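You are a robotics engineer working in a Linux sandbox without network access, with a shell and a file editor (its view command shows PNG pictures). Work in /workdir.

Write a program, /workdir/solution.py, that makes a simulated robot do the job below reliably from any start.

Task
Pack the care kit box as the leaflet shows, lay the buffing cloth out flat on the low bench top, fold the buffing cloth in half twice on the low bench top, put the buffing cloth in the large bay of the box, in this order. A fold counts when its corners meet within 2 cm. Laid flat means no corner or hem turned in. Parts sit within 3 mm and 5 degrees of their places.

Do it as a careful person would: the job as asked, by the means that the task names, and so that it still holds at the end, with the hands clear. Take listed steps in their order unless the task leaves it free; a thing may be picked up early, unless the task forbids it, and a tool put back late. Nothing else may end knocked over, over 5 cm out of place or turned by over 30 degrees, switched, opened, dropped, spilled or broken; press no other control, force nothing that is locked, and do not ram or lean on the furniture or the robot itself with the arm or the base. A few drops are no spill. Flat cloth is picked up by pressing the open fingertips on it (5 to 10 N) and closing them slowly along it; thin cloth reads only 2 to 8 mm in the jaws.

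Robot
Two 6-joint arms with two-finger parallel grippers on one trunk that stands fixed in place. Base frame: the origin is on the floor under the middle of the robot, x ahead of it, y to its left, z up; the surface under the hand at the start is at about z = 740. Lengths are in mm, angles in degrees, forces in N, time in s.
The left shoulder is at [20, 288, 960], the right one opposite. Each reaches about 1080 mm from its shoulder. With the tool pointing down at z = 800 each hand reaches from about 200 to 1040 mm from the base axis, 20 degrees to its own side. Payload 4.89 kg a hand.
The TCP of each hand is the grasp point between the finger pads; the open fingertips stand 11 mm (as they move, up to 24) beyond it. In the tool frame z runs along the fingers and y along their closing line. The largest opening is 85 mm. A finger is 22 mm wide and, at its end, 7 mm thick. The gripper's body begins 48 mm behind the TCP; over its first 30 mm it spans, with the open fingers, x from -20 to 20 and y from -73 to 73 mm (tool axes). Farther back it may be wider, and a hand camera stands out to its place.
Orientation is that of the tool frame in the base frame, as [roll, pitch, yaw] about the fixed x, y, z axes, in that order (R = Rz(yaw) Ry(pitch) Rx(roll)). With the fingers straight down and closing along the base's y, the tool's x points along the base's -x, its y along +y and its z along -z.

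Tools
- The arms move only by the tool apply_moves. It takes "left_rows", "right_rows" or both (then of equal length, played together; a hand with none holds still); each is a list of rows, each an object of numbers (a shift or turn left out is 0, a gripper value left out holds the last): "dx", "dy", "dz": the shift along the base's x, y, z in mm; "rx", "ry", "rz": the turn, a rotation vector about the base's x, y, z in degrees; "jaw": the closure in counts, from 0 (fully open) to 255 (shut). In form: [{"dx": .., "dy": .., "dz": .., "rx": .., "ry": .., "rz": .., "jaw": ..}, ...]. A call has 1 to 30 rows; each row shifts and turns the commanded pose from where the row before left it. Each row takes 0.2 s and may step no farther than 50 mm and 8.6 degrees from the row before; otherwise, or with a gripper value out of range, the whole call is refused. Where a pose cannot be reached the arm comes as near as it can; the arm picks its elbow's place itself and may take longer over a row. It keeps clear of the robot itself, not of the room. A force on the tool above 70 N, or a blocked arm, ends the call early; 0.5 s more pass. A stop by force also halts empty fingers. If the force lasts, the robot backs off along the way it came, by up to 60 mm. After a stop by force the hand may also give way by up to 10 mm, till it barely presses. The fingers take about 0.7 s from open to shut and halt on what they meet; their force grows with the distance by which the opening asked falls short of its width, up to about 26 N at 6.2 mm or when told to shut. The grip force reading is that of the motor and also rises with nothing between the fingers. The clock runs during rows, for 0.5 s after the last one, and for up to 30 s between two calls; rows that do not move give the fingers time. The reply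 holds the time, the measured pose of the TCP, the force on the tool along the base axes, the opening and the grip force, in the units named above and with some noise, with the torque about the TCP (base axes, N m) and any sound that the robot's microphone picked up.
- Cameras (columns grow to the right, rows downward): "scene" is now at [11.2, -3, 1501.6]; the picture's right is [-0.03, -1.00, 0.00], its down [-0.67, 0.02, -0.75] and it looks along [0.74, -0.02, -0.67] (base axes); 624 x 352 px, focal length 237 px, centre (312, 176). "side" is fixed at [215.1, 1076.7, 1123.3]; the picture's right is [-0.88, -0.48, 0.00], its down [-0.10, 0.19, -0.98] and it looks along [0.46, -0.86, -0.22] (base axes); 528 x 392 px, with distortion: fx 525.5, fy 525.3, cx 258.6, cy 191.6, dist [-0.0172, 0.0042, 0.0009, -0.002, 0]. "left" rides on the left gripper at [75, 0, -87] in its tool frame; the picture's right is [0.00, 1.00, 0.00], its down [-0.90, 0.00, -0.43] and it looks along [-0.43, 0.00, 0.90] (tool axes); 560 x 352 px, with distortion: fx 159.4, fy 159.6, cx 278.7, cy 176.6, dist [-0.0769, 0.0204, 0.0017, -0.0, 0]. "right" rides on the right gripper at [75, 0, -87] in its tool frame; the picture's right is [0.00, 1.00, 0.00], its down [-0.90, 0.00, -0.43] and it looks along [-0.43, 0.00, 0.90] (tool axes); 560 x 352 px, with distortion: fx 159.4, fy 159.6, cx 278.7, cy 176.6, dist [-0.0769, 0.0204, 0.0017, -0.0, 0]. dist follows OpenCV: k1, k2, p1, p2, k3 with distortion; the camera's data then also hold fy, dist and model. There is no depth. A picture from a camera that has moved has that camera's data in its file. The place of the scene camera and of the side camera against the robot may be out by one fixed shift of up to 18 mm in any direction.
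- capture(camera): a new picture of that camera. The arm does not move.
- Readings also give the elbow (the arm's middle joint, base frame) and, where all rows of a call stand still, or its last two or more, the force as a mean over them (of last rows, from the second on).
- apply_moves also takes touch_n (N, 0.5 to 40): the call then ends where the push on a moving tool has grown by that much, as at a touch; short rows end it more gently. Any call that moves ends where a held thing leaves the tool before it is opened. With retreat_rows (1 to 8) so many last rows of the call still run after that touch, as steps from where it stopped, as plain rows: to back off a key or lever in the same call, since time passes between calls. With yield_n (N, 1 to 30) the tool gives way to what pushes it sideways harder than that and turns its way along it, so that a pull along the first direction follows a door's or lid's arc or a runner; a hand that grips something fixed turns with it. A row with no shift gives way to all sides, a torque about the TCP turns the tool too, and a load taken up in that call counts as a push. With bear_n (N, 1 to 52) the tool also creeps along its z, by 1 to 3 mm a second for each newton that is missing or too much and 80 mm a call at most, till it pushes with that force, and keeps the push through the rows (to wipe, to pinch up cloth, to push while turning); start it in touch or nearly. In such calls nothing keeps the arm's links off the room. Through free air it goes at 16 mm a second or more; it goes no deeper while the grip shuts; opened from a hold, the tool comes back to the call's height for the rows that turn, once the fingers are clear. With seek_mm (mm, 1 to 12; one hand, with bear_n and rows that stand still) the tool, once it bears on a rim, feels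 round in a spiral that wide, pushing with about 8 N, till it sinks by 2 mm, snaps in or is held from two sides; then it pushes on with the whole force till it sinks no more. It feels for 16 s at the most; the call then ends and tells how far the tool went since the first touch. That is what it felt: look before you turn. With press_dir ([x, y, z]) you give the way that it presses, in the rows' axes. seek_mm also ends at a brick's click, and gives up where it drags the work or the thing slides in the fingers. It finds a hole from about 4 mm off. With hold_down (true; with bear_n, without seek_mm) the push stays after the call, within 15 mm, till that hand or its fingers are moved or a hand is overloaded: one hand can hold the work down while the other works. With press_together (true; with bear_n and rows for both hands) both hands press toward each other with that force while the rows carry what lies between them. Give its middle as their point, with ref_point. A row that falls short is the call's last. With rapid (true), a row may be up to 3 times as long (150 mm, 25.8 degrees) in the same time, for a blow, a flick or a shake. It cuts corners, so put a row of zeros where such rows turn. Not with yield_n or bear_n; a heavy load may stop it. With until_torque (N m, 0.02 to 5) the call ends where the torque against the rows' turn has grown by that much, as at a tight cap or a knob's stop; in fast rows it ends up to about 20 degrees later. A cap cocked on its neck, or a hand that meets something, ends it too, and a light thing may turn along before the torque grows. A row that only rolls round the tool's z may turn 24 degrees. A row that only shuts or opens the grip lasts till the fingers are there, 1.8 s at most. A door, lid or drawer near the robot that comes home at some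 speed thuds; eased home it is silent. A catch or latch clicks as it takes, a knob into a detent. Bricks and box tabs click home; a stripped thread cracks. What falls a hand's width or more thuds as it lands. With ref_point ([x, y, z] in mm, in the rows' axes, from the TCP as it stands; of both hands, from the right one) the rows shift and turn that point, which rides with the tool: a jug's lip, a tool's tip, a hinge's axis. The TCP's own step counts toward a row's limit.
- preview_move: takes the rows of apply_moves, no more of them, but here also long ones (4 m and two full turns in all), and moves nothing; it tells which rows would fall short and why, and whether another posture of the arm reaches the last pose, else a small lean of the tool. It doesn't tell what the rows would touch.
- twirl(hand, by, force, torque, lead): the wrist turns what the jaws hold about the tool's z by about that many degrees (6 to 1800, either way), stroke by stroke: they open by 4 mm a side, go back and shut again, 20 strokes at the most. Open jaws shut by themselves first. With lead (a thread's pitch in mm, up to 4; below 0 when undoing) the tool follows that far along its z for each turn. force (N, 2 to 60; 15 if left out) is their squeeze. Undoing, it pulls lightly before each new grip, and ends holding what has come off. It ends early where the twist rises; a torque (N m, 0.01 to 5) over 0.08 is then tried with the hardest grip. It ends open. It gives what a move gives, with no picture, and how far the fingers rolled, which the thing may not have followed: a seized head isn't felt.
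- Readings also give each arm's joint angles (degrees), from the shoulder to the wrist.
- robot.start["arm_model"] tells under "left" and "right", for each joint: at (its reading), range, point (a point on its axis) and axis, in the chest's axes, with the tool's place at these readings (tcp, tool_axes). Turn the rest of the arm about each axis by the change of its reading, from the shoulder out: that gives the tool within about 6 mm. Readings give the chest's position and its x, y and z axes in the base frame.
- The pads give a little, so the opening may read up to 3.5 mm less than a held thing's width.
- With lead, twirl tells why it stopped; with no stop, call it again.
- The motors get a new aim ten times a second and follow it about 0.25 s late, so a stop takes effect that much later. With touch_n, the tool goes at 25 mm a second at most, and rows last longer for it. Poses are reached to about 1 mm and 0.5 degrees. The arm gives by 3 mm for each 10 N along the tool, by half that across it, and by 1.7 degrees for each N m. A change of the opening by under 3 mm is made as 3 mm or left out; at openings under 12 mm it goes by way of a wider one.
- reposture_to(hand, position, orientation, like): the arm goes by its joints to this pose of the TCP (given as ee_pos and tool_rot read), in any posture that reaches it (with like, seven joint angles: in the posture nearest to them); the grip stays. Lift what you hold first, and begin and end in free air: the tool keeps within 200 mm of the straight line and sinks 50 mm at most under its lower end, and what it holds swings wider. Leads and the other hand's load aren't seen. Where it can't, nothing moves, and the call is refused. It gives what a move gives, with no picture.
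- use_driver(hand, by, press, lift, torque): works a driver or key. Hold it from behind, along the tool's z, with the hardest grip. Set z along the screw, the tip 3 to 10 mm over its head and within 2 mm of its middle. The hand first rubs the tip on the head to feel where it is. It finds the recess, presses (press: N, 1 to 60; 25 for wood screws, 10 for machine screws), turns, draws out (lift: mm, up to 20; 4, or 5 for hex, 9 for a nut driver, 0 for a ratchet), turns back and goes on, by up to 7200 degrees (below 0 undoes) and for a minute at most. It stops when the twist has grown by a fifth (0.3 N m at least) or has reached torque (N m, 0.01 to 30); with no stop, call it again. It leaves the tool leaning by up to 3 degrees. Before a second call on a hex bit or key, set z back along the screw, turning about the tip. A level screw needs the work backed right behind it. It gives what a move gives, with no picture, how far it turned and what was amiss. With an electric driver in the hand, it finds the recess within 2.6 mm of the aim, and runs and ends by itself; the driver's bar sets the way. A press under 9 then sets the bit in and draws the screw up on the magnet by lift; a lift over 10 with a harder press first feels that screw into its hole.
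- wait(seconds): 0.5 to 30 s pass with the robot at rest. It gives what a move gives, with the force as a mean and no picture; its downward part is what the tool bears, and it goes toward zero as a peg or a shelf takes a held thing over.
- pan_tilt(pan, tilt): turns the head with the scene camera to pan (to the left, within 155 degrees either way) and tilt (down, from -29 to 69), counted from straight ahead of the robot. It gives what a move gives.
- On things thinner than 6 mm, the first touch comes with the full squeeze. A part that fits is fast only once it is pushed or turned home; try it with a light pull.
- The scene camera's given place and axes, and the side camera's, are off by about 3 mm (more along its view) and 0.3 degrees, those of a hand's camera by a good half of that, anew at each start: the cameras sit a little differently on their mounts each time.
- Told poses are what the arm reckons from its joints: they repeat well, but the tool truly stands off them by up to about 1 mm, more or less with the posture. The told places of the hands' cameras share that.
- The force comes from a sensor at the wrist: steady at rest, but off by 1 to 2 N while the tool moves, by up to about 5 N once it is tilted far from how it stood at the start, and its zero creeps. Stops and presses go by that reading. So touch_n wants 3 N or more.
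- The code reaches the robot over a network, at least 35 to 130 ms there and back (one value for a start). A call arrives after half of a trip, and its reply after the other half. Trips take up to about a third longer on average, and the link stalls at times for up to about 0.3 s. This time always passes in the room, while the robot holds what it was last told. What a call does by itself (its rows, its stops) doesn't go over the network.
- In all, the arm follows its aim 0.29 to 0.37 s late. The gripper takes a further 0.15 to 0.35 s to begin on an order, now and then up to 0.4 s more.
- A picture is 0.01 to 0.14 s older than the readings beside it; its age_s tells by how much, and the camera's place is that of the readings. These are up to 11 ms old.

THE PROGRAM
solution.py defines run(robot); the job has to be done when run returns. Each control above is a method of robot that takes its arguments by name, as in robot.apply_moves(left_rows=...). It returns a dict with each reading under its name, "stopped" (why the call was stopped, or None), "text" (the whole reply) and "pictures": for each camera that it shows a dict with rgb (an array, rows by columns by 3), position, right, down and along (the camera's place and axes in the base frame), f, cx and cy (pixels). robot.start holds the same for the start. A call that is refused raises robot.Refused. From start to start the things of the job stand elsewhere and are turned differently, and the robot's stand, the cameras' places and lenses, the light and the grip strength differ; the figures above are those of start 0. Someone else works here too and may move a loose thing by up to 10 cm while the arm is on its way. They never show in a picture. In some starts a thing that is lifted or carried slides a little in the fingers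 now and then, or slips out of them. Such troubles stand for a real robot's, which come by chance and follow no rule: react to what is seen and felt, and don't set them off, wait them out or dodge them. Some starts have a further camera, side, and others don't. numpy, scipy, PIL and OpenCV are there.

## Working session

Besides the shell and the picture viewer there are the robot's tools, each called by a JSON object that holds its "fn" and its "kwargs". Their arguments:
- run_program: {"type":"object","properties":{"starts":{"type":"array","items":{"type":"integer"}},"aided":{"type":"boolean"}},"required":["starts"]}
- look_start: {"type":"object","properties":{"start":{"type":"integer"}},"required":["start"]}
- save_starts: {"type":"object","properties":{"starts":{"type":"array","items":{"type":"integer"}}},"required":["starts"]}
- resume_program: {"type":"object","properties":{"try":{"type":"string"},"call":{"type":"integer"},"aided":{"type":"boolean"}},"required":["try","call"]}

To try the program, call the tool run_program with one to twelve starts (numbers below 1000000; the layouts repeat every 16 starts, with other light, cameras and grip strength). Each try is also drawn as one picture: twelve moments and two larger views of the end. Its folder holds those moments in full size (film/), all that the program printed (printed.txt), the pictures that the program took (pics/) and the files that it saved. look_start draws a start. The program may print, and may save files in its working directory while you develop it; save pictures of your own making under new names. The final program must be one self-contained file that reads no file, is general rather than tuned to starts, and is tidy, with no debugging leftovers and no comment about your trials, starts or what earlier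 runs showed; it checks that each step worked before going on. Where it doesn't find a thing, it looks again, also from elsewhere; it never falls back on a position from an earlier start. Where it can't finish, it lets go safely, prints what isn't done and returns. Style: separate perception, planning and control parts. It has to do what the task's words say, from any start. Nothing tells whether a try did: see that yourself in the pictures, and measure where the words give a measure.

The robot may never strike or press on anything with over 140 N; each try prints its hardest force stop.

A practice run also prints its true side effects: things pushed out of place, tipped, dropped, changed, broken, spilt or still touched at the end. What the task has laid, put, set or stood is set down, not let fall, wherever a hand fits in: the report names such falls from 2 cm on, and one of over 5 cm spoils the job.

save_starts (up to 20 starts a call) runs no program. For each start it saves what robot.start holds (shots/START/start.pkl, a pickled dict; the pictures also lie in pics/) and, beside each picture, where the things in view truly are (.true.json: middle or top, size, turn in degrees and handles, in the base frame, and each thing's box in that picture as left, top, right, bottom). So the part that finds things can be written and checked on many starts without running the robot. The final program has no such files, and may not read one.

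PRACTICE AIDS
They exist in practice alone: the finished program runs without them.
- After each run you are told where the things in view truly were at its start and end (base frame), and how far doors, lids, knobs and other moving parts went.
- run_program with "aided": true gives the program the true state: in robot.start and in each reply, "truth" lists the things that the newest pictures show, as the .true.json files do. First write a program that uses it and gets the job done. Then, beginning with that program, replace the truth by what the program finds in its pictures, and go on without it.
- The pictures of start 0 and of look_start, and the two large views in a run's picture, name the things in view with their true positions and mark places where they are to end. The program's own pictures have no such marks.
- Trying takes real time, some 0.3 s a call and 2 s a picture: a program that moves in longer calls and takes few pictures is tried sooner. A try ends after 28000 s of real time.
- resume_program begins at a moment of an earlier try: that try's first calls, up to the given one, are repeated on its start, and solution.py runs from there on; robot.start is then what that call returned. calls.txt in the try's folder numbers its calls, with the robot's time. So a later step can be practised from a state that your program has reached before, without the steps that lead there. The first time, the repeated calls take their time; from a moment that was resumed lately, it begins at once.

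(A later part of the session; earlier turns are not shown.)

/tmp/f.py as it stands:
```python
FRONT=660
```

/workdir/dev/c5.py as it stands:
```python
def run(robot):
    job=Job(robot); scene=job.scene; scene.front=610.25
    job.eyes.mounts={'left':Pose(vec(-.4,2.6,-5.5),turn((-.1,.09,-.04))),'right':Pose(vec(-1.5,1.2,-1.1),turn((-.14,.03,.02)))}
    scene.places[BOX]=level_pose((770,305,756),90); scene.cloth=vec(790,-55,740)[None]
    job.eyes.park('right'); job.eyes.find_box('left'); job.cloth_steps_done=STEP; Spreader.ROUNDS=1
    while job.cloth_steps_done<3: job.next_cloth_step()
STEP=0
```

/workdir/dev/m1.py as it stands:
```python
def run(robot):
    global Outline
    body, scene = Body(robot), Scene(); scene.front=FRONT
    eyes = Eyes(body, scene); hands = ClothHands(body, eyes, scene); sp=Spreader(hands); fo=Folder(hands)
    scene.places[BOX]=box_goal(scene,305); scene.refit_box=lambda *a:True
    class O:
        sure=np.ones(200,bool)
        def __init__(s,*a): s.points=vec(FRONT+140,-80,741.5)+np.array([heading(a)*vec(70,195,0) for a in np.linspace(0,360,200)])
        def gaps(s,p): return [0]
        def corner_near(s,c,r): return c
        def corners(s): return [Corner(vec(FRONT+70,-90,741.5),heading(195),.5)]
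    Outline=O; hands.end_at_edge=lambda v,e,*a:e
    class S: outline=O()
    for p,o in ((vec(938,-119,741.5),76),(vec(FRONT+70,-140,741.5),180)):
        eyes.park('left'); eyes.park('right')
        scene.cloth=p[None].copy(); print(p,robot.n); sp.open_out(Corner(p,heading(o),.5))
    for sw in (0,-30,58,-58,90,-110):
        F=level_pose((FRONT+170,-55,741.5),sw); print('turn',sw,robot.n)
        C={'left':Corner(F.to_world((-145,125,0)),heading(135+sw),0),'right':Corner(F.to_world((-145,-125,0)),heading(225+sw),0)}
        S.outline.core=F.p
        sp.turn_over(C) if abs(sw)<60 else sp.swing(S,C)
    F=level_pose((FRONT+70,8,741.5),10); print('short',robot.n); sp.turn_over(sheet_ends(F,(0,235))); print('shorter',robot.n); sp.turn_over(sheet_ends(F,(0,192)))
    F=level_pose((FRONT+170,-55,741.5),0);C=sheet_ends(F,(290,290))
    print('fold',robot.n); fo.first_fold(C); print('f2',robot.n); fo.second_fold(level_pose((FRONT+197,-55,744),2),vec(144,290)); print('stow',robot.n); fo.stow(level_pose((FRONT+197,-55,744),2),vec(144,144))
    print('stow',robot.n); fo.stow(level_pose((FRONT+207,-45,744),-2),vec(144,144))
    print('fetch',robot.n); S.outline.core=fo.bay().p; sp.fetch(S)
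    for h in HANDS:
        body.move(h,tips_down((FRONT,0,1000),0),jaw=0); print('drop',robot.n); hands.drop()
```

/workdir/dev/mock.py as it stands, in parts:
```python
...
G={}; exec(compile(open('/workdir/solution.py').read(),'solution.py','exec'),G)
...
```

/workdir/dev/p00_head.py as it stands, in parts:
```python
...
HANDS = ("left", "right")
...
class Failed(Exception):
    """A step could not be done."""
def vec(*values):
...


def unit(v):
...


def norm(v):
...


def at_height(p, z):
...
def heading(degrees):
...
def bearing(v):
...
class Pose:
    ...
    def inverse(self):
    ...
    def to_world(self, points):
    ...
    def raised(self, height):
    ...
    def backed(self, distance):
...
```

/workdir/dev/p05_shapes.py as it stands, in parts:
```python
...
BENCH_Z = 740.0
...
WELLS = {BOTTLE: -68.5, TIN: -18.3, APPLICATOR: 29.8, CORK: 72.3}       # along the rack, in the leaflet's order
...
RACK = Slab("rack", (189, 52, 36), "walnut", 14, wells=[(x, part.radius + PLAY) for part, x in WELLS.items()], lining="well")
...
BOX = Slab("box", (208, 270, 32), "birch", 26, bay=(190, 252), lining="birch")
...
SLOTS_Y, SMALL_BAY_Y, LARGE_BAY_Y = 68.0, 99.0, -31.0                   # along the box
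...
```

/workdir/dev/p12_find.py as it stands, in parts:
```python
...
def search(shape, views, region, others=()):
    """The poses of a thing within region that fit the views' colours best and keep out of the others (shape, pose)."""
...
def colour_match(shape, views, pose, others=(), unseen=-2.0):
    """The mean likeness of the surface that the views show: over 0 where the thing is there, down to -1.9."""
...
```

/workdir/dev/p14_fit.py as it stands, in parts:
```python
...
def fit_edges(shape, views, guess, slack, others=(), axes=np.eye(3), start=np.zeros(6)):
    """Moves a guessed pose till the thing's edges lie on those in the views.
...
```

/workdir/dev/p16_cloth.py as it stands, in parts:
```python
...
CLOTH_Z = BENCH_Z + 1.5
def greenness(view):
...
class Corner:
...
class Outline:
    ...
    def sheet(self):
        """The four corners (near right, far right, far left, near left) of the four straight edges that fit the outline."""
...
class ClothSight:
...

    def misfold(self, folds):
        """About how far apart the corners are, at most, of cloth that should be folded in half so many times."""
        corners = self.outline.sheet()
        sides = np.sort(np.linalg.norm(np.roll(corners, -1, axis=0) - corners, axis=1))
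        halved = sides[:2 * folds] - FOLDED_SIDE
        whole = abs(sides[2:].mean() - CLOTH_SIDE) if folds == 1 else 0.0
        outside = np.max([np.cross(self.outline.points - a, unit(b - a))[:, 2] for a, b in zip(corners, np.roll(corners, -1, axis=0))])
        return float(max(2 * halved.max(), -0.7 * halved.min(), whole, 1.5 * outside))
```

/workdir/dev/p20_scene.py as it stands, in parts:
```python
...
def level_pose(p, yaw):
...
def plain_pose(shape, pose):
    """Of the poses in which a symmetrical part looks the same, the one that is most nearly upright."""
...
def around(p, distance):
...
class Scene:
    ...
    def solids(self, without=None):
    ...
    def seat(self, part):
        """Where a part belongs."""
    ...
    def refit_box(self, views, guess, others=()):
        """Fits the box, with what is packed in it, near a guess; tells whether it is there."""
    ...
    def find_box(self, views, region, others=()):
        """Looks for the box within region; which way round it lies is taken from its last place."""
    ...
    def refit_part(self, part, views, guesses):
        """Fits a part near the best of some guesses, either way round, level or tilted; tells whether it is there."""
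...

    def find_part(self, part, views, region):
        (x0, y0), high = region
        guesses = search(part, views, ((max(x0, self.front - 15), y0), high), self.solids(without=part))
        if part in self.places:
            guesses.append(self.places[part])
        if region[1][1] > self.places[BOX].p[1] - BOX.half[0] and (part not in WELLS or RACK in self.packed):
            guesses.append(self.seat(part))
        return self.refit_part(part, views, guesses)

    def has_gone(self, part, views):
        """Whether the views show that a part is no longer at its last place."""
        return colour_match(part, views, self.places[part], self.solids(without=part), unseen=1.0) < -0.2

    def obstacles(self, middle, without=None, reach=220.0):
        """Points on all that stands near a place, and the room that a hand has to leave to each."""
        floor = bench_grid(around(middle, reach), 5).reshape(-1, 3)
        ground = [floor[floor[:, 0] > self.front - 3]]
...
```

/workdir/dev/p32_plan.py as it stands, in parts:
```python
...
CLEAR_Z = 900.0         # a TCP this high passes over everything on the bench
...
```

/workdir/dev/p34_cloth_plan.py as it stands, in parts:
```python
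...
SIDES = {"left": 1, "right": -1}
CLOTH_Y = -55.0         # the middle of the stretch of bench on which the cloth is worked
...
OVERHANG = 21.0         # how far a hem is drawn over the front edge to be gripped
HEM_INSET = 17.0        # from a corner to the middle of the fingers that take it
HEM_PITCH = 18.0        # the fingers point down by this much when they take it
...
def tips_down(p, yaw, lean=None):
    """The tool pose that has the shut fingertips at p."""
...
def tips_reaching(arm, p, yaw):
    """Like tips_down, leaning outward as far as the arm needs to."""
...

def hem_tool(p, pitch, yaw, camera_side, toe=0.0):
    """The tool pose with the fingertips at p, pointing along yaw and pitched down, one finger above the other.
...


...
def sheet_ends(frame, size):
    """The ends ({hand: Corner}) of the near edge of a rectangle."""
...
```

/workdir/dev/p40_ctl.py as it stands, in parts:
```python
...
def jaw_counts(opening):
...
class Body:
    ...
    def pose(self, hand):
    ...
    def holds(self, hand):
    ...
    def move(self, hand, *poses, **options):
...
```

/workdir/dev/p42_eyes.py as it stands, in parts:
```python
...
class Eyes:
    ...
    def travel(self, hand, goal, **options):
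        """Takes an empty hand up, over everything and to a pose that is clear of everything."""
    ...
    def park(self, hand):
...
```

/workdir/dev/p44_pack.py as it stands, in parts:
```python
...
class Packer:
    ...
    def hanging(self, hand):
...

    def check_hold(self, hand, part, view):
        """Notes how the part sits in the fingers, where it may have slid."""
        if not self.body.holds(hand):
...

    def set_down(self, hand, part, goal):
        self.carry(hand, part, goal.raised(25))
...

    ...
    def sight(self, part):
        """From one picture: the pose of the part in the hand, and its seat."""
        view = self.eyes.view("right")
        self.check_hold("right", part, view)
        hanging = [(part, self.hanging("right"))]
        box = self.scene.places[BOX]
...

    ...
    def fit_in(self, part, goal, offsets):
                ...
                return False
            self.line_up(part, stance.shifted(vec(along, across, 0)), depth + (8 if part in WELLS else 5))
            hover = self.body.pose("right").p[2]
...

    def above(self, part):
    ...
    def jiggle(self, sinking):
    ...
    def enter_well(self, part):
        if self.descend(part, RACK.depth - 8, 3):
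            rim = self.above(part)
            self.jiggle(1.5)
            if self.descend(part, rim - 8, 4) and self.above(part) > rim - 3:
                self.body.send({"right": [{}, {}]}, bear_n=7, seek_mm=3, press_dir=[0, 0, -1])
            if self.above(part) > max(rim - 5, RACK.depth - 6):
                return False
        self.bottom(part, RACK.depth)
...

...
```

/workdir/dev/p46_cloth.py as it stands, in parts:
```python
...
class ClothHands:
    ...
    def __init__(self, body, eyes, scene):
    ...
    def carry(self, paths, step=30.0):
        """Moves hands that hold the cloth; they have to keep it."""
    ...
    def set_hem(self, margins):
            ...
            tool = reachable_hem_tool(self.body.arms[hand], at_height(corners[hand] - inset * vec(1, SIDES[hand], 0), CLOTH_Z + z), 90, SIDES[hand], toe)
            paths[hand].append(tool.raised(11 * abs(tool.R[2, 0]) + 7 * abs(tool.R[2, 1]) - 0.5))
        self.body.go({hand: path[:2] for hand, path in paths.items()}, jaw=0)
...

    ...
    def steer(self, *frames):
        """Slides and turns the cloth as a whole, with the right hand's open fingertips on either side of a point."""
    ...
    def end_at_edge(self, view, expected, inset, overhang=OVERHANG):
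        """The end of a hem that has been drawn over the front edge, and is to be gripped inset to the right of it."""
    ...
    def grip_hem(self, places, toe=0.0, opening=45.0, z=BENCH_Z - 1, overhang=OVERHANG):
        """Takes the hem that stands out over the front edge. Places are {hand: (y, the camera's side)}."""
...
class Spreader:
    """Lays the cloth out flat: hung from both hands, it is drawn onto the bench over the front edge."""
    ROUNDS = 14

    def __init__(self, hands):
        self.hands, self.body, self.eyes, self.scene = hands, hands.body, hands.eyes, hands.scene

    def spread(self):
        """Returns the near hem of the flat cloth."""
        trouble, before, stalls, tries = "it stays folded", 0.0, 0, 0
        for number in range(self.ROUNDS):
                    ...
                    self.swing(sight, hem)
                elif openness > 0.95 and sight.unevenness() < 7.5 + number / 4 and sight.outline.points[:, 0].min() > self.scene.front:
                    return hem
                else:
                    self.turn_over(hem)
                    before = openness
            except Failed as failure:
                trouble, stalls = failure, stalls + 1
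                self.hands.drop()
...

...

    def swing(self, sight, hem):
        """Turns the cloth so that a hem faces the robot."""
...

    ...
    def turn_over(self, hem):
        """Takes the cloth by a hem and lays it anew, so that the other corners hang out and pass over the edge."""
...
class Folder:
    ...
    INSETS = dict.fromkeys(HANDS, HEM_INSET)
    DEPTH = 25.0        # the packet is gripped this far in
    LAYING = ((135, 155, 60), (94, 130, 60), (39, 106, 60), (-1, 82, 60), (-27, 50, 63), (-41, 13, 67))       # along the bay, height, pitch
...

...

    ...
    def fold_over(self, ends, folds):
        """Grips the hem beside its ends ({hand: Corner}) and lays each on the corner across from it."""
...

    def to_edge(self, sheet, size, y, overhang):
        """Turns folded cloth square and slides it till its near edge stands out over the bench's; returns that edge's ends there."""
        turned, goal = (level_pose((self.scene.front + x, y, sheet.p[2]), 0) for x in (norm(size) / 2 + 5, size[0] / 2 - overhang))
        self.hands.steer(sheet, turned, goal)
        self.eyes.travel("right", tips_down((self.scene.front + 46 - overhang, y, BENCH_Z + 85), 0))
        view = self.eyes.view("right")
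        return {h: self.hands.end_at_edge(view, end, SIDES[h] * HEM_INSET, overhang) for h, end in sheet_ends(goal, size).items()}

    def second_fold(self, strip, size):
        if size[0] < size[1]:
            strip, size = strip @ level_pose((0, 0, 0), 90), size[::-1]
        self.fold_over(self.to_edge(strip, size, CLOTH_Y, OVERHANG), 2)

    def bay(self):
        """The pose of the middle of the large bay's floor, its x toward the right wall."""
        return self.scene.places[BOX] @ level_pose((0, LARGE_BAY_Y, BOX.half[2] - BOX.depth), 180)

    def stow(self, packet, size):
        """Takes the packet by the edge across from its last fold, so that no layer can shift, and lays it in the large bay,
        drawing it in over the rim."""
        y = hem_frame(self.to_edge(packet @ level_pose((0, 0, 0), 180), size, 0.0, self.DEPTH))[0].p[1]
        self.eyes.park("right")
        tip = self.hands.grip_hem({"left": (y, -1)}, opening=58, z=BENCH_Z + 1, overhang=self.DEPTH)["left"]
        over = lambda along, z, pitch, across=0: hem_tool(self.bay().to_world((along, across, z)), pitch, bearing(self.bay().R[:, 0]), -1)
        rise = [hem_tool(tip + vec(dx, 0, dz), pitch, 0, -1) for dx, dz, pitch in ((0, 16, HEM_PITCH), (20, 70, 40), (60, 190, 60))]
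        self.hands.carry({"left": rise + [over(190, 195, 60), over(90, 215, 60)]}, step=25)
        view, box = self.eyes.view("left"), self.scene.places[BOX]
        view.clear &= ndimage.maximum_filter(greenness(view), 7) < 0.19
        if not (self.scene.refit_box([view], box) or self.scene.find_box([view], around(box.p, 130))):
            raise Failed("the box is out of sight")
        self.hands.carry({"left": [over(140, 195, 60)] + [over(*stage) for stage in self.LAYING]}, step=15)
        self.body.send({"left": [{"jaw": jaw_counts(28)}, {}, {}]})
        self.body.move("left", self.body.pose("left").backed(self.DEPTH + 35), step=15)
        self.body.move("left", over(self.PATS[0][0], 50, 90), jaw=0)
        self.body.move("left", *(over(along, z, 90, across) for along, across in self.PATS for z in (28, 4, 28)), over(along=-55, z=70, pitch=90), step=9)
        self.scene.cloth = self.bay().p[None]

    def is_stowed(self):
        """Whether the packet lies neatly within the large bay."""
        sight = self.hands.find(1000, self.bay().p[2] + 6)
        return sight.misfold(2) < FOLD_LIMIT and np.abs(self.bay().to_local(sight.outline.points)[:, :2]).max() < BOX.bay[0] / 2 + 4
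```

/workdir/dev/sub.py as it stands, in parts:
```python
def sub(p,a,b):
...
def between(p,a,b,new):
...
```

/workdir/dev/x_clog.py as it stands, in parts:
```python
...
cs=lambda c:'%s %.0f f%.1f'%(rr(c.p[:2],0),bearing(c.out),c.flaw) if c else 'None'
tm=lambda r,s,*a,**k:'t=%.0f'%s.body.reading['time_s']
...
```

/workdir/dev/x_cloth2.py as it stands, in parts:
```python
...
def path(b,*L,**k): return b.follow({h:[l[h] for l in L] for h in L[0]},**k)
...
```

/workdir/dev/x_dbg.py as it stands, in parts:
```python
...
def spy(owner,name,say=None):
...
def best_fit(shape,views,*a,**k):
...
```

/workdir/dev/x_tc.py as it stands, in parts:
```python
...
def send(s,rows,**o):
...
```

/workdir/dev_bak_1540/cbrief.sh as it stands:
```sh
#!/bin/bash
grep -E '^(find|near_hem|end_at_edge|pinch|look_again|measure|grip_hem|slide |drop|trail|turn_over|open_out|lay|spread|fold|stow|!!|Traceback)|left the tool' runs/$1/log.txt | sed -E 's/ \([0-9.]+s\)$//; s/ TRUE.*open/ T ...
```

```bash
cd /workdir; cat dev/x_clog.py dev/x_dbg.py; cat dev/mock.py; cat dev/cbrief.sh dev/brief.sh
```

```text
# cloth logging (development only)
def tc():
    t=CTX['truth'].get('buffing cloth'); return 'TRUE '+' '.join(rr(c,0) for c in t['own_corners'])+' top %.0f open %.2f'%(t['top_z'],t['lies_open']) if t else ''
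def gaps():
    t=CTX['truth'].get('buffing cloth')
    if not t: return ''
    c=np.array(t['own_corners']); return 'GAPS '+rr(sorted(norm(c[i]-c[j]) for i,j in itertools.combinations(range(4),2)),0)
cs=lambda c:'%s %.0f f%.1f'%(rr(c.p[:2],0),bearing(c.out),c.flaw) if c else 'None'
tm=lambda r,s,*a,**k:'t=%.0f'%s.body.reading['time_s']
spy(ClothHands,'find',lambda r,s,*a:('open %.2f uneven %.1f '%(r.openness(),r.unevenness())+' | '.join(map(cs,r.corners[:4]))+' '+tc()) if not a else 'close')
spy(ClothHands,'pinch',lambda r,s,h,c,o,**k:'%s %s yaw %.0f lean %.0f o%.1f/%.0f %s'%(h,cs(c),r.yaw,angle_between(r.tool.R[:,2],-Z),s.body.opening(h),s.body.squeeze(h),tc()))
spy(ClothHands,'look_again',lambda r,s,h,c,*a:'%s exp %s seen %s %s'%(h,cs(c),cs(r),tc()))
spy(ClothHands,'grip_hem',lambda r,s,*a,**k:' '.join('y%.0f o%.1f/%.0f'%(r[h][1],s.body.opening(h),s.body.squeeze(h)) for h in r))
spy(ClothHands,'slide'); spy(ClothHands,'drop'); spy(ClothHands,'trail',lambda r,s,h,y:'%s yaw %.0f'%(h,y))
for n in ('turn_over','open_out','swing','fetch'): spy(Spreader,n,tm)
spy(Spreader,'lay',lambda r,s,*a,**k:'apart %.0f'%norm(np.subtract(*(s.body.pose(h).to_world(24*Z) for h in HANDS)))); spy(Spreader,'spread',lambda r,s:'FLAT t=%.0f'%s.body.reading['time_s'])
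spy(ClothSight,'misfold',lambda r,s,n:'%d %.1f %s %s'%(n,r,gaps(),tc()))
spy(Folder,'measure',lambda r,s,*a:r and '%s size %s'%(ps(r[0]),rr(r[1]))); spy(Folder,'stow',tm); spy(Folder,'fold_over',tm); spy(Folder,'is_stowed',lambda r,s:r)
spy(globals(),'best_hem',lambda r,s:r and 'L %s R %s'%(cs(r['left']),cs(r['right'])))
spy(ClothHands,'end_at_edge',lambda r,s,v,e,*a:'exp %s seen %s %s'%(cs(e),cs(r),tc()))
# ---- development logging (not in the final program)
import time, pickle, traceback
LOG=open('log.txt','w'); CTX={'truth':{}, 'n':0, 'views':[]}
def log(*a): print(*a,file=LOG,flush=True)
def rr(v,n=1): return '['+' '.join('%.*f'%(n,x) for x in v)+']'
def ps(P): return rr(P.p)+' yaw %.2f tilt %.1f'%(bearing(P.R[:,0]),tilt_of(P))
TN={'divider':'box divider','rack':'well rack','bottle':'board oil bottle','tin':'beeswax tin','applicator':'wax applicator','cork':'sanding cork','box':'care kit box'}
def tr(shape):
    t=CTX['truth'].get(TN.get(shape.name)); return 'TRUE %s y%d t%d'%(rr(t['centre'],0),t['yaw'],t['tilt']) if t else ''
class Spy:
    def __init__(s,r): s.r=r; s.start=r.start; s.Refused=r.Refused
    def __getattr__(s,k):
        f=getattr(s.r,k)
        def g(**o):
            L=f(**o); CTX['n']+=1
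            for t in L.get('truth') or []: CTX['truth'][t['name']]=t
            if k=='apply_moves':
                H=[h for h in HANDS if h+'_rows' in o]; oo={a:b for a,b in o.items() if 'rows' not in a}
                log('   .',CTX['n'],L['time_s'],*['%s%s o%.1f/%.0f F%s'%(h[0],rr(L[h+'_ee_pos']),L[h+'_opening'],L[h+'_finger_force'],rr(L.get(h+'_mean force',L[h+'_ft_force']))) +(' T'+rr(L[h+'_ft_torque'],2) if L['stopped'] else '') for h in H],oo or '',(L['stopped'] or '')[:90],*[l[:100] for l in L['text'].split('\n') if 'sound' in l or 'first touch' in l or 'short' in l])
            return L
        return g
def spy(owner,name,say=None):
    f=getattr(owner,name) if not isinstance(owner,dict) else owner[name]
    def g(*a,**k):
        t0=time.process_time()
        try: r=f(*a,**k)
        except Failed as e: log('!!',name,'FAILED',e); raise
        except Exception:
            if owner is Job: log(traceback.format_exc())
            raise
        log(name,say(r,*a,**k) if say else '','(%.1fs)'%(time.process_time()-t0)); return r
    if isinstance(owner,dict): owner[name]=g
    else: setattr(owner,name,g)
from dataclasses import astuple
_view=Eyes.view
def view(self,hand):
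    pic=self.body.robot.capture(camera=hand)['pictures'][hand]; v=View(pic,self.mounts[hand],self.body.pose(hand),self.body.opening(hand)); v.n=CTX['n']
    pickle.dump(dict(n=v.n,pic=pic,hand=hand,mount=self.mounts[hand] and astuple(self.mounts[hand]),tool=astuple(self.body.pose(hand)),opening=self.body.opening(hand),truth=dict(CTX['truth']),front=self.scene.front,places={s.name:astuple(p) for s,p in self.scene.places.items()},packed=[p.name for p in self.scene.packed]),open('views.pkl','ab')); log('   view',v.n,hand,rr(v.camera.p,0)); return v
Eyes.view=view
_best=best_fit
def best_fit(shape,views,*a,**k):
    f=_best(shape,views,*a,**k); CTX['fit']='sup %.2f/%d'%(f.support,f.count); return f
spy(Eyes,'calibrate',lambda r,s,h:'%s %s %s front %s'%(h,r,s.mounts[h] and rr(s.mounts[h].p)+rr(turn_of(s.mounts[h].R),2),s.scene.front))
spy(Scene,'refit_box',lambda r,s,V,*a,**k:'%s %s %s %s'%(r,CTX['fit'],ps(s.places[BOX]) if r else '',tr(BOX)))
spy(Scene,'refit_part',lambda r,s,p,V,g:'%s %s %s %s %s'%(p.name,[v.n for v in V],'col %.2f sup %.2f/%d'%s.last,ps(s.places[p]) if r else 'NO '+ps(g[0]),tr(p)))
spy(globals(),'plan_move',lambda r,a,s,p,m:'%s %s tool %s z%s x%s open %.0f hold %s goal %s'%(p.name,r[0],rr(r[1].tool.p),rr(r[1].tool.R[:,2],2),rr(r[1].tool.R[:,0],2),r[1].opening,rr(r[1].hold.tool.p),r[1].goal and ps(r[1].goal)))
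hs=lambda P:rr(P.p,2)+rr(turn_of(P.R@DOWN if abs(P.R[0,0]+1)<1 else P.R@np.diag([1.,-1,-1])),2)
spy(Packer,'take',lambda r,s,*a:hs(s.held)); spy(Packer,'check_hold',lambda r,s,*a:hs(s.held)+' '+CTX['fit'])
spy(Packer,'sight',lambda r,*a:'seat '+ps(r[1])+' rel '+rr(r[1].to_local(r[0].p),2)+' %.2f'%wrap(bearing(r[0].R[:,0])-bearing(r[1].R[:,0]),180)); [spy(Packer,n,lambda r,s,p:'%s %s off %s'%(p.name,r,rr(s.scene.seat(p).to_local(s.hanging('right').p),2))) for n in ('enter_box','enter_well')]
spy(Packer,'press_home',lambda r,s,p:'%s %s %s %s'%(p.name,r,ps(s.scene.seat(p)),tr(p))); spy(Packer,'pack',lambda r,s,p:p.name+' DONE t=%.0f'%s.body.reading['time_s']); spy(Packer,'set_down'); spy(Packer,'hand_over'); spy(Packer,'fit_in',lambda r,*a:r); spy(Eyes,'locate'); spy(Packer,'slide_box')
[spy(Job,n,lambda r,s:'t=%.0f'%s.body.reading['time_s']) for n in ('get_ready','pack_box','work_cloth','next_cloth_step')]; spy(Eyes,'check_packed',lambda r,s:len(s.scene.packed))
_run=run
def run(robot):
    try: _run(Spy(robot))
    except Exception: log(traceback.format_exc()); print('CRASH',traceback.format_exc().strip().split('\n')[-1])
"""Kinematic mock robot to catch script bugs offline. usage: mock.py start"""
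import sys,pickle,os,numpy as np,copy
os.chdir('/tmp'); sys.path.insert(0,'/workdir/dev')
from truth import truth
G={}; exec(compile(open('/workdir/solution.py').read(),'solution.py','exec'),G)
from scipy.spatial.transform import Rotation
g=np.stack(np.meshgrid(np.arange(-42,102,4.),np.arange(-80,81,4.),np.arange(-130,26,4.)),-1).reshape(-1,3); dd=G['gripper_distance'](g,30); CLOUD=g[(dd<0.5)&(dd>-4)]
class Mock:
    class Refused(Exception): pass
    def __init__(s,n):
        s.start=pickle.load(open(f'/workdir/shots/{n}/start.pkl','rb')); s.T=list(truth(n).values()); s.start['truth']=s.T
        s.K={h:G['Kinematics'](s.start,h) for h in G['HANDS']}; s.r=dict(s.start); s.t=0; s.n=0
        s.P={h:G['Pose'](np.array(s.start[h+'_ee_pos']),Rotation.from_euler('xyz',s.start[h+'_tool_rot'],degrees=True).as_matrix()) for h in s.K}
    def apply_moves(s,left_rows=None,right_rows=None,**o):
        s.n+=1; TR={}
        for h,rows in (('left',left_rows),('right',right_rows)):
            if not rows: continue
            assert 1<=len(rows)<=30
            bad=None
            for r in rows:
                d=np.array([r.get(k,0) for k in ('dx','dy','dz')],float); w=np.array([r.get(k,0) for k in ('rx','ry','rz')],float)
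                assert np.linalg.norm(d)<=50 and np.linalg.norm(w)<=8.6,(d,w)
                s.P[h]=G['Pose'](s.P[h].p+d,G['turn'](w)@s.P[h].R); q=s.K[h].solve(s.P[h]); TR.setdefault(h,[]).append(s.P[h])
                if q is None: bad=s.P[h]
                else:
                    if abs(q[5]-s.r[h+'_joint angles'][6])>60: print('ROLL JUMP',h,s.n)
                    s.r[h+'_joint angles']=list(np.insert(q,2,0))
                if 'jaw' in r: s.r[h+'_opening']=max(85-r['jaw']/2.95,2.); s.r[h+'_finger_force']=25
            if bad: print('UNREACHABLE call',s.n,h,bad.p.round(),bad.R[:,2].round(2))
            s.r[h+'_ee_pos']=list(s.P[h].p); s.r[h+'_tool_rot']=list(Rotation.from_matrix(s.P[h].R).as_euler('xyz',degrees=True))
        for i in range(len(left_rows or right_rows)):
            A,B=(TR[h][i] if h in TR else s.P[h] for h in s.K); d=G['gripper_distance'](B.to_local(A.to_world(CLOUD)),30).min()
            db=min((np.maximum(np.linalg.norm(q[:,:2]-(672,237),axis=1)-18,q[:,2]-858)).min() for q in (A.to_world(CLOUD),B.to_world(CLOUD)))
            if d<6 or db<12: print('NEAR call',s.n,'hands %.0f bottle %.0f'%(d,db),A.p.round(),B.p.round()); break
        s.t+=.2*len(left_rows or right_rows)+.6; s.r.update(time_s=round(s.t,1),stopped=None,text=''); return dict(s.r)
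    def wait(s,seconds): s.t+=seconds; return dict(s.r,stopped=None)
    def pan_tilt(s,pan,tilt): return dict(s.r,stopped=None)
    def capture(s,camera):
        p=dict(s.start['pictures'].get(camera,s.start['pictures']['scene']))
        if camera in s.P:
            P=s.P[camera]; p.update(position=list(P.to_world([75,0,-87])),right=list(P.R@[0,1,0]),down=list(P.R@[-.9026,0,-.4305]),along=list(P.R@[-.4305,0,.9026]))
        return dict(pictures={camera:p},truth=s.T)
m=Mock(int(sys.argv[1])); G['run'](m); print('mock ok: calls',m.n,'time',round(m.t))
#!/bin/bash
grep -E '^(find|best_hem|swing|fetch|misfold|is_stowed|>>|end_at_edge|pinch|look_again|measure|grip_hem|slide |drop|trail|turn_over|open_out|lay|spread|fold|stow|!!|Traceback)|left the tool' runs/$1/log.txt | sed -E 's/ \([0-9.]+s\)$//; s/ TRUE.*open/ T/' | cut -c1-${2:-150}
#!/bin/bash
# brief.sh run : short digest of a packing log
grep -E '^(enter_|check_packed|plan_move|!!|press_home|pack|calibrate|fit_in|hand_over|set_down|Traceback)|left the tool' runs/$1/log.txt | sed -E 's/ \([0-9.]+s\)$//; s/ hold .*//' | cut -c1-${2:-130}
```

```bash
cd /workdir; cp -r dev dev_bak_1955; cat > /tmp/ed.py <<'EOF'
from sub import *
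# 1: has_gone
sub('p20_scene.py','''        return colour_match(part, views, self.places[part], self.solids(without=part), unseen=1.0) < -0.2
''','''        pose, others = self.places[part], self.solids(without=part)
        return colour_match(part, views, pose, others, unseen=1.0) < -0.2 and fit_edges(part, views, pose, (2,) * 6, others).support < 0.55
''')
# 3: wedged part
between('p20_scene.py','    def find_part(self','    def has_gone(','''    def find_part(self, part, views, region):
        (x0, y0), high = region
        others = self.solids(without=part)
        guesses = search(part, views, ((max(x0, self.front - 15), y0), high), others)
        if part in self.places:
            guesses.append(self.places[part])
        if high[1] < self.places[BOX].p[1] - BOX.half[0] or part in WELLS and RACK not in self.packed:
            return self.refit_part(part, views, guesses)
        if self.refit_part(part, views, guesses + [self.seat(part)]):
            return True
        wedged = part in WELLS and colour_match(part, views, self.seat(part), others) > 1.2       # its neighbours hide most of its edges
        if wedged:
            self.places[part] = plain_pose(part, best_fit(part, views, self.seat(part), (2, 2, 3, 3, 3, 0.5), others).pose)
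        return wedged

''')
# 2: hold check
between('p44_pack.py','    def check_hold(self','    def set_down(','''    def check_hold(self, hand, part, view, may_swivel=True):
        """Notes how the part sits in the fingers, where it may have slid."""
        if not self.body.holds(hand):
            raise Failed(f"the {part.name} slipped from the fingers")
        tool = self.body.pose(hand)
        fit = fit_edges(part, [view], tool @ self.held, (1.5, 1.5, 0.15, 0.15, 0.15, 0.4), (), tool.R)
        if may_swivel:
            slid = best_fit(part, [view], tool @ self.held, (4, 0.5, 5, 0.3, 6, 0.3), (), tool.R)
            fit = slid if slid.count > 1.3 * fit.count + 3 else fit
        self.held = tool.inverse() @ fit.pose

''')
sub('p44_pack.py','''        self.check_hold("right", part, view)
        hanging''','''        self.check_hold("right", part, view, may_swivel=part not in WELLS)
        hanging''')
sub('p44_pack.py','depth + (8 if part in WELLS else 5))','depth + (5 if part is RACK else 8))')
sub('p44_pack.py','''            rim = self.above(part)
            self.jiggle(1.5)
''','''            rim = self.above(part)
            if rim > RACK.depth + 1.5:      # it has slid down in the fingers, so it was not lined up as it seemed
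                self.held = self.body.pose("right").inverse() @ self.hanging("right").raised(RACK.depth - 1 - rim)
                return False
            self.jiggle(1.5)
''')
# 4: diagonal stow
between('p46_cloth.py','    DEPTH = 25.0','    def __init__(self, hands):\n        self.hands, self.body, self.eyes, self.scene = hands, hands.body, hands.eyes, hands.scene\n\n    def measure','''    DEPTH = 32.0        # the packet is gripped this far in from its corner
    LAYING = ((185, 205, 60), (135, 180, 60), (75, 160, 60), (25, 135, 60), (-15, 100, 62), (-40, 65, 65), (-55, 35, 68), (-62, 13, 71))
    PATS = (-64, -86)       # like the laying path, with its height and pitch, these are given along the bay's diagonal

''')
between('p46_cloth.py','    def to_edge(self','    def is_stowed(','''    def to_edge(self, sheet, size, y, overhang):
        """Turns folded cloth to point ahead and slides it till it stands out over the front edge; returns its pose and a view of it."""
        turned, goal = (level_pose((self.scene.front + x, y, sheet.p[2]), 0) for x in (norm(size) / 2 + 5, size[0] / 2 - overhang))
        self.hands.steer(sheet, turned, goal)
        self.eyes.travel("right", tips_down((self.scene.front + 46 - overhang, y, BENCH_Z + 85), 0))
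        return goal, self.eyes.view("right")

    def second_fold(self, strip, size):
        if size[0] < size[1]:
            strip, size = strip @ level_pose((0, 0, 0), 90), size[::-1]
        strip, view = self.to_edge(strip, size, CLOTH_Y, OVERHANG)
        self.fold_over({hand: self.hands.end_at_edge(view, end, SIDES[hand] * HEM_INSET) for hand, end in sheet_ends(strip, size).items()}, 2)

    def bay(self, yaw=0.0):
        """The pose of the middle of the large bay's floor, its x toward the right wall or turned left from there."""
        return self.scene.places[BOX] @ level_pose((0, LARGE_BAY_Y, BOX.half[2] - BOX.depth), 180 + yaw)

    def take_packet(self, packet, size):
        """Lifts the packet where the cloth's four corners lie on each other, so that they can't part."""
        packet, view = self.to_edge(packet @ level_pose((0, 0, 0), 135), vec(norm(size), 0), 0.0, self.DEPTH)
        corner = self.hands.end_at_edge(view, Corner(packet.to_world(-norm(size) / 2 * X), -X, 0.0), 0, self.DEPTH)
        self.eyes.park("right")
        tip = self.hands.grip_hem({"left": (corner.p[1], 1)}, opening=58, z=BENCH_Z + 1, overhang=self.DEPTH)["left"]
        rise = ((0, 16, HEM_PITCH), (25, 70, 40), (90, 150, 55), (150, 215, 60))
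        self.hands.carry({"left": [hem_tool(tip + vec(dx, 0, dz), pitch, 0, 1) for dx, dz, pitch in rise]}, step=25)

    def stow(self, packet, size):
        """Lays the packet in the large bay, drawing it in over the rim corner first."""
        over = lambda along, z, pitch: hem_tool(self.bay(45).to_world((along, 0, z)), pitch, bearing(self.bay(45).R[:, 0]), 1)
        self.take_packet(packet, size)
        self.hands.carry({"left": [over(185, 230, 60), over(110, 240, 60)]}, step=25)
        view, box = self.eyes.view("left"), self.scene.places[BOX]
        view.clear &= ndimage.maximum_filter(greenness(view), 7) < 0.19
        if not (self.scene.refit_box([view], box) or self.scene.find_box([view], around(box.p, 130))):
            raise Failed("the box is out of sight")
        self.hands.carry({"left": [over(185, 235, 60)] + [over(*stage) for stage in self.LAYING]}, step=15)
        self.body.send({"left": [{"jaw": jaw_counts(28)}, {}, {}]})
        self.body.move("left", self.body.pose("left").backed(self.DEPTH + 35), step=15)
        self.body.move("left", over(self.PATS[0], 55, 90), jaw=0)
        self.body.move("left", *(over(along, z, 90) for along in self.PATS for z in (34, 4, 34)), over(self.PATS[0], 70, 90), step=9)
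        self.scene.cloth = self.bay().p[None]

''')
# 5: smoothing
sub('p34_cloth_plan.py','def hem_tool(p, pitch','''def resting(tool):
    """The tool pose raised so that the shut fingertips of a leaning hand reach no lower than their middle did."""
    return tool.raised(11 * abs(tool.R[2, 0]) + 7 * abs(tool.R[2, 1]))


def hem_tool(p, pitch''')
sub('p46_cloth.py','paths[hand].append(tool.raised(11 * abs(tool.R[2, 0]) + 7 * abs(tool.R[2, 1]) - 0.5))','paths[hand].append(resting(tool).raised(-0.5))')
sub('p16_cloth.py','    def misfold(self, folds):','''    def blunt_corners(self):
        """The corners of the whole square that the outline falls short of."""
        corners = self.outline.sheet()
        return [Corner(p, unit(p - corners.mean(axis=0)), 9.0) for p in corners[self.outline.gaps(corners) > 6.5]]

    def misfold(self, folds):''')
sub('p46_cloth.py','    ROUNDS = 14\n','    ROUNDS = 18\n')
sub('p46_cloth.py','trouble, before, stalls, tries = "it stays folded", 0.0, 0, 0','trouble, before, stalls, tries, smoothed = "it stays folded", 0.0, 0, 0, False')
sub('p46_cloth.py','7.5 + number / 4','7.5 + number / 5')
sub('p46_cloth.py','''                else:
                    self.turn_over(hem)
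                    before = openness
''','''                elif openness > 0.95 and sight.blunt_corners() and not smoothed:
                    smoothed = True
                    for corner in sight.blunt_corners():
                        self.smooth(corner)
                else:
                    self.turn_over(hem)
                    before, smoothed = openness, False
''')
sub('p46_cloth.py','    def swing(self, sight, hem):','''    def smooth(self, corner):
        """Strokes a bent corner outward with the shut fingertips, and pats it down."""
        hand, other = HANDS if corner.p[1] > CLOTH_Y else HANDS[::-1]
        frame = level_pose(at_height(corner.p, CLOTH_Z), bearing(corner.out))
        strokes = [p for end in ((-12, 26), (-12, -26), (12, 0)) for p in ((-68, 0, 28), (-68, 0, 2.5), (*end, 2.5), (*end, 28))]
        points = frame.to_world([(-68, 0, CLEAR_Z - 24 - CLOTH_Z), *strokes, (-14, 0, 28), (-14, 0, -0.5), (-14, 0, 70)])
        above, *path = (resting(tips_reaching(self.body.arms[hand], p, 0)) for p in points)
        self.eyes.park(other)
        self.eyes.travel(hand, above, jaw=0)
        self.body.move(hand, path[0])
        self.body.move(hand, *path[1:], step=12)

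    def swing(self, sight, hem):''')
sub('x_clog.py',"for n in ('turn_over','open_out','swing','fetch'): spy(Spreader,n,tm)","for n in ('turn_over','open_out','swing','fetch'): spy(Spreader,n,tm)\nspy(Spreader,'smooth',lambda r,s,c:cs(c)+' '+tm(r,s))")
sub('x_dbg.py',"spy(Packer,'check_hold',lambda r,s,*a:","spy(Packer,'check_hold',lambda r,s,*a,**k:")
sub('cbrief.sh','swing|','swing|smooth|')
sub('m1.py',"    print('fetch',robot.n)","""    for a in (45,135,225,315):
        print('smooth',a,robot.n); sp.smooth(Corner(F.p+205*heading(a),heading(a),9))
    print('fetch',robot.n)""")
sub('mock.py',"            if d<6 or db<12: print('NEAR call',s.n,'hands %.0f bottle %.0f'%(d,db),A.p.round(),B.p.round()); break",
"""            dc=min((np.maximum(np.linalg.norm(q[:,:2]-c,axis=1)-r,q[:,2]-top)).min() for q in (A.to_world(CLOUD),B.to_world(CLOUD)) for c,r,top in (((672+FR-610,378),14,823),((672+FR-610,335),17,830),((672+FR-610,287),21,810)))
            if d<6 or db<12 or dc<16: print('NEAR call',s.n,'hands %.0f bottle %.0f cork %.0f'%(d,db,dc),A.p.round(),B.p.round()); break""")
sub('mock.py',"(672,237)","(672+FR-610,237)")
sub('mock.py',"from scipy.spatial","FR=G.get('FRONT',610)\nfrom scipy.spatial")
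EOF
cd dev; python3 - < /tmp/ed.py; cd ..; ls shots; for F in 610 660; do echo "FRONT=$F" > /tmp/f.py; dev/build.sh /tmp/f.py dev/m1.py; python3 dev/mock.py 0; done
```

```text
0
1
10
11
12
13
14
15
2
3
4
5
6
7
8
9
[ 938.  -119.   741.5] 2
[ 680.  -140.   741.5] 29
turn 0 53
NEAR call 61 hands -1 bottle 145 cork 191 [622.  17. 830.] [ 622. -127.  830.]
turn -30 70
NEAR call 72 hands 6 bottle 108 cork 153 [725.  60. 884.] [702. -85. 887.]
NEAR call 78 hands -1 bottle 145 cork 191 [622.  17. 830.] [ 622. -127.  830.]
turn 58 87
NEAR call 95 hands -1 bottle 145 cork 191 [622.  17. 830.] [ 622. -127.  830.]
turn -58 104
NEAR call 106 hands 5 bottle 108 cork 156 [785.  72. 884.] [756. -66. 890.]
NEAR call 112 hands -1 bottle 145 cork 191 [622.  17. 830.] [ 622. -127.  830.]
turn 90 121
turn -110 127
short 132
NEAR call 140 hands -0 bottle 145 cork 191 [623.  16. 830.] [ 623. -126.  830.]
shorter 149
NEAR call 157 hands -0 bottle 145 cork 191 [623.  16. 830.] [ 623. -126.  830.]
fold 166
UNREACHABLE call 167 left [910.  33. 900.] [ 0.14 -0.   -0.99]
f2 182
stow 198
NEAR call 212 hands 656 bottle 83 cork 16 [762. 344. 823.] [ 470. -540.  980.]
NEAR call 213 hands 658 bottle 83 cork 12 [759. 347. 813.] [ 470. -540.  980.]
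NEAR call 214 hands 659 bottle 83 cork 4 [752. 354. 782.] [ 470. -540.  980.]
NEAR call 215 hands 662 bottle 83 cork 8 [749. 357. 794.] [ 470. -540.  980.]
NEAR call 217 hands 637 bottle 83 cork 15 [756. 350. 782.] [ 470. -540.  980.]
stow 217
NEAR call 231 hands 656 bottle 83 cork 16 [762. 344. 823.] [ 470. -540.  980.]
NEAR call 232 hands 658 bottle 83 cork 12 [759. 347. 813.] [ 470. -540.  980.]
NEAR call 233 hands 659 bottle 83 cork 4 [752. 354. 782.] [ 470. -540.  980.]
NEAR call 234 hands 662 bottle 83 cork 8 [749. 357. 794.] [ 470. -540.  980.]
NEAR call 236 hands 637 bottle 83 cork 15 [756. 350. 782.] [ 470. -540.  980.]
smooth 45 236
smooth 135 241
smooth 225 246
smooth 315 252
fetch 257
drop 270
drop 279
mock ok: calls 287 time 721
[ 938.  -119.   741.5] 2
UNREACHABLE call 29 right [ 947. -255.  900.] [-0. -0. -1.]
[ 730.  -140.   741.5] 29
turn 0 53
UNREACHABLE call 55 right [ 947. -255.  900.] [ 0. -0. -1.]
NEAR call 61 hands -1 bottle 145 cork 191 [672.  17. 830.] [ 672. -127.  830.]
turn -30 70
UNREACHABLE call 71 left [957.  62. 900.] [ 0.28  0.   -0.96]
UNREACHABLE call 72 right [ 961. -172.  900.] [ 0.14 -0.   -0.99]
NEAR call 72 hands 4 bottle 108 cork 153 [775.  60. 884.] [751. -85. 887.]
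NEAR call 78 hands -1 bottle 145 cork 191 [672.  17. 830.] [ 672. -127.  830.]
turn 58 87
UNREACHABLE call 88 left [957.  62. 900.] [ 0.28  0.   -0.96]
UNREACHABLE call 89 right [ 961. -172.  900.] [ 0.14 -0.   -0.99]
NEAR call 95 hands -1 bottle 145 cork 191 [672.  17. 830.] [ 672. -127.  830.]
turn -58 104
UNREACHABLE call 105 left [957.  62. 900.] [ 0.28  0.   -0.96]
UNREACHABLE call 106 right [ 961. -172.  900.] [ 0.14 -0.   -0.99]
NEAR call 106 hands 0 bottle 108 cork 156 [835.  72. 884.] [804. -66. 890.]
NEAR call 112 hands -1 bottle 145 cork 191 [672.  17. 830.] [ 672. -127.  830.]
turn 90 121
UNREACHABLE call 122 left [957.  62. 900.] [ 0.28 -0.   -0.96]
UNREACHABLE call 123 right [ 961. -172.  900.] [ 0.14 -0.   -0.99]
turn -110 127
short 132
NEAR call 140 hands -0 bottle 145 cork 191 [673.  16. 830.] [ 673. -126.  830.]
shorter 149
UNREACHABLE call 151 right [ 960. -164.  900.] [ 0.14 -0.   -0.99]
NEAR call 157 hands -0 bottle 145 cork 191 [673.  16. 830.] [ 673. -126.  830.]
fold 166
f2 182
stow 198
UNREACHABLE call 199 left [911.   8. 900.] [ 0.14 -0.1  -0.99]
NEAR call 212 hands 656 bottle 83 cork 16 [812. 344. 823.] [ 470. -540.  980.]
NEAR call 213 hands 658 bottle 83 cork 12 [809. 347. 813.] [ 470. -540.  980.]
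NEAR call 214 hands 659 bottle 83 cork 4 [802. 354. 782.] [ 470. -540.  980.]
NEAR call 215 hands 662 bottle 83 cork 8 [799. 357. 794.] [ 470. -540.  980.]
NEAR call 217 hands 637 bottle 83 cork 15 [806. 350. 782.] [ 470. -540.  980.]
stow 217
NEAR call 231 hands 656 bottle 83 cork 16 [812. 344. 823.] [ 470. -540.  980.]
NEAR call 232 hands 658 bottle 83 cork 12 [809. 347. 813.] [ 470. -540.  980.]
NEAR call 233 hands 659 bottle 83 cork 4 [802. 354. 782.] [ 470. -540.  980.]
NEAR call 234 hands 662 bottle 83 cork 8 [799. 357. 794.] [ 470. -540.  980.]
NEAR call 236 hands 637 bottle 83 cork 15 [806. 350. 782.] [ 470. -540.  980.]
smooth 45 236
smooth 135 241
smooth 225 246
smooth 315 252
fetch 257
drop 270
drop 279
mock ok: calls 287 time 725
```

```bash
cd /workdir; cat > /tmp/ed.py <<'EOF'
from sub import *
sub('p46_cloth.py','''    LAYING = ((185''','''    TOE = 8.0           # the hand that holds it leans away from the rack
    LAYING = ((185''')
sub('p46_cloth.py','(corner.p[1], 1)}, opening=58','(corner.p[1], 1)}, self.TOE, opening=58')
sub('p46_cloth.py','pitch, 0, 1) for dx, dz, pitch in rise','pitch, 0, 1, self.TOE) for dx, dz, pitch in rise')
sub('p46_cloth.py','bearing(self.bay(45).R[:, 0]), 1)','bearing(self.bay(45).R[:, 0]), 1, self.TOE)')
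sub('p46_cloth.py','for z in (34, 4, 34))','for z in (34, 5, 34))')
EOF
cd dev; python3 - < /tmp/ed.py; cd ..; for F in 610 660; do echo "FRONT=$F" > /tmp/f.py; dev/build.sh /tmp/f.py dev/m1.py; python3 dev/mock.py 0 | sed -n '/^stow/,$p'; done; dev/build.sh dev/c5.py dev/x_dbg.py dev/x_clog.py dev/x_tc.py; python3 -c "compile(open('solution.py').read(),'s','exec')"
```

```text
stow 198
stow 217
smooth 45 236
smooth 135 241
smooth 225 246
smooth 315 252
fetch 257
drop 270
drop 279
mock ok: calls 287 time 722
stow 198
UNREACHABLE call 199 left [911.   8. 900.] [ 0.14 -0.1  -0.99]
stow 217
smooth 45 236
smooth 135 241
smooth 225 246
smooth 315 252
fetch 257
drop 270
drop 279
mock ok: calls 287 time 725
```

{"fn": "resume_program", "kwargs": {"try": "039_start10", "call": 108, "aided": true}}

```text
start 10: the program ran to its end; ended at 421 s after 94 calls; force stops 0; side effects: none; picture: runs/045_start10/film.png
truly, at the start (base frame, mm): care kit box middle [818.0, 86.0, 756.0], turned 104.0 degrees; box divider middle [665.0, -489.0, 765.0], turned -89.0 degrees; well rack middle [735.0, -489.0, 767.0], turned -89.0 degrees; board oil bottle middle [876.0, -378.0, 794.0], turned 96.0 degrees; beeswax tin middle [936.0, -362.0, 765.0], turned -133.0 degrees; wax applicator middle [859.0, -517.0, 776.0], turned 0.0 degrees; sanding cork middle [991.0, -463.0, 753.0], turned -92.0 degrees; buffing cloth middle [845.0, -198.0, 760.0], its own corners [[735.0, -223.0, 741.0], [832.0, -228.0, 741.0], [947.0, -107.0, 741.0], [826.0, -246.0, 745.0]], 19% lying open; low bench top top [1010.0, -150.0, 740.0], turned -90.0 degrees; large bay of the box top [848.0, 93.0, 746.0], turned 104.0 degrees; care kit job board middle [790.0, -488.0, 750.0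], turned -89.0 degrees
truly, at the end (base frame, mm): care kit box middle [771.0, 306.0, 756.0], turned 90.0 degrees; box divider middle [665.0, -489.0, 765.0], turned -89.0 degrees; well rack middle [735.0, -489.0, 767.0], turned -89.0 degrees; board oil bottle middle [876.0, -378.0, 794.0], turned 96.0 degrees; beeswax tin middle [936.0, -362.0, 765.0], turned -133.0 degrees; wax applicator middle [859.0, -517.0, 776.0], turned 0.0 degrees; sanding cork middle [991.0, -463.0, 753.0], turned -92.0 degrees; buffing cloth middle [794.0, 307.0, 751.0], its own corners [[724.0, 377.0, 747.0], [729.0, 369.0, 748.0], [726.0, 377.0, 752.0], [734.0, 376.0, 754.0]], 25% lying open; low bench top top [1010.0, -150.0, 740.0], turned -90.0 degrees; large bay of the box top [802.0, 306.0, 746.0], turned 90.0 degrees; mdf backing board middle [1130.0, 400.0, 749.0], turned -90.0 degrees; care kit job board middle [790.0, -488.0, 750.0], turned -89.0 degrees
```

```bash
cd /workdir; ls runs | tail -2; dev/cbrief.sh $(ls runs | tail -1) 220
```

```text
044_start8
045_start10
find open 0.99 uneven 4.8 [926 88] 46 f0.3 | [925 -197] -44 f0.4 | [635 80] 136 f0.4 | [634 -212] -127 f0.7 T 0.98
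best_hem L [635 80] 136 f0.4 R [634 -212] -127 f0.7
spread FLAT t=249
slide 
end_at_edge exp [589 91] 135 f0.0 seen [588 89] 135 f0.0 T 0.98
end_at_edge exp [589 -201] -135 f0.0 seen [589 -196] -135 f0.0 T 0.98
grip_hem y72 o1.5/43 y-179 o1.5/43
>> gripped GAPS [279 287 288 291 399 411] T 0.97
look_again left exp [878 89] 45 f0.0 seen [881 93] 43 f0.3 T 0.51
look_again right exp [879 -196] -45 f0.0 seen [876 -190] -42 f0.9 T 0.51
>> landed GAPS [40 47 277 282 286 287] T 0.50
>> released GAPS [8 10 280 282 283 286] T 0.50
>> patted GAPS [3 10 283 284 285 287] T 0.50
fold_over t=294
find close
misfold 1 10.7 GAPS [3 10 283 284 285 287] T 0.50
measure [810.4 -47.2 744.5] yaw -2.61 tilt 0.0 size [142.1 290.6]
slide 
end_at_edge exp [589 16] 135 f0.0 seen [588 15] 135 f0.0 T 0.49
end_at_edge exp [589 -126] -135 f0.0 seen [591 -126] -135 f0.0 T 0.49
grip_hem y-2 o1.9/43 y-109 o1.9/43
>> gripped GAPS [6 11 283 287 288 292] T 0.50
look_again left exp [878 15] 45 f0.0 seen [892 10] 30 f2.3 T 0.25
look_again right exp [881 -126] -45 f0.0 seen [878 -132] -47 f0.3 T 0.25
>> landed GAPS [4 9 43 44 46 47] T 0.26
>> released GAPS [3 8 10 11 15 15] T 0.26
>> patted GAPS [6 8 9 9 14 14] T 0.27
fold_over t=346
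find close
misfold 2 12.6 GAPS [6 8 9 9 14 14] T 0.27
measure [814.8 -59.5 744.5] yaw -4.33 tilt 0.0 size [146.2 149.1]
slide 
end_at_edge exp [578 0] -180 f0.0 seen [582 3] -180 f0.0 T 0.27
grip_hem y3 o3.0/43
>> gripped GAPS [5 5 7 8 13 14] T 0.27
>> released GAPS [5 8 9 9 10 12] T 0.25
stow t=414
find close
misfold 2 9.7 GAPS [5 8 9 9 10 12] T 0.25
is_stowed True
```

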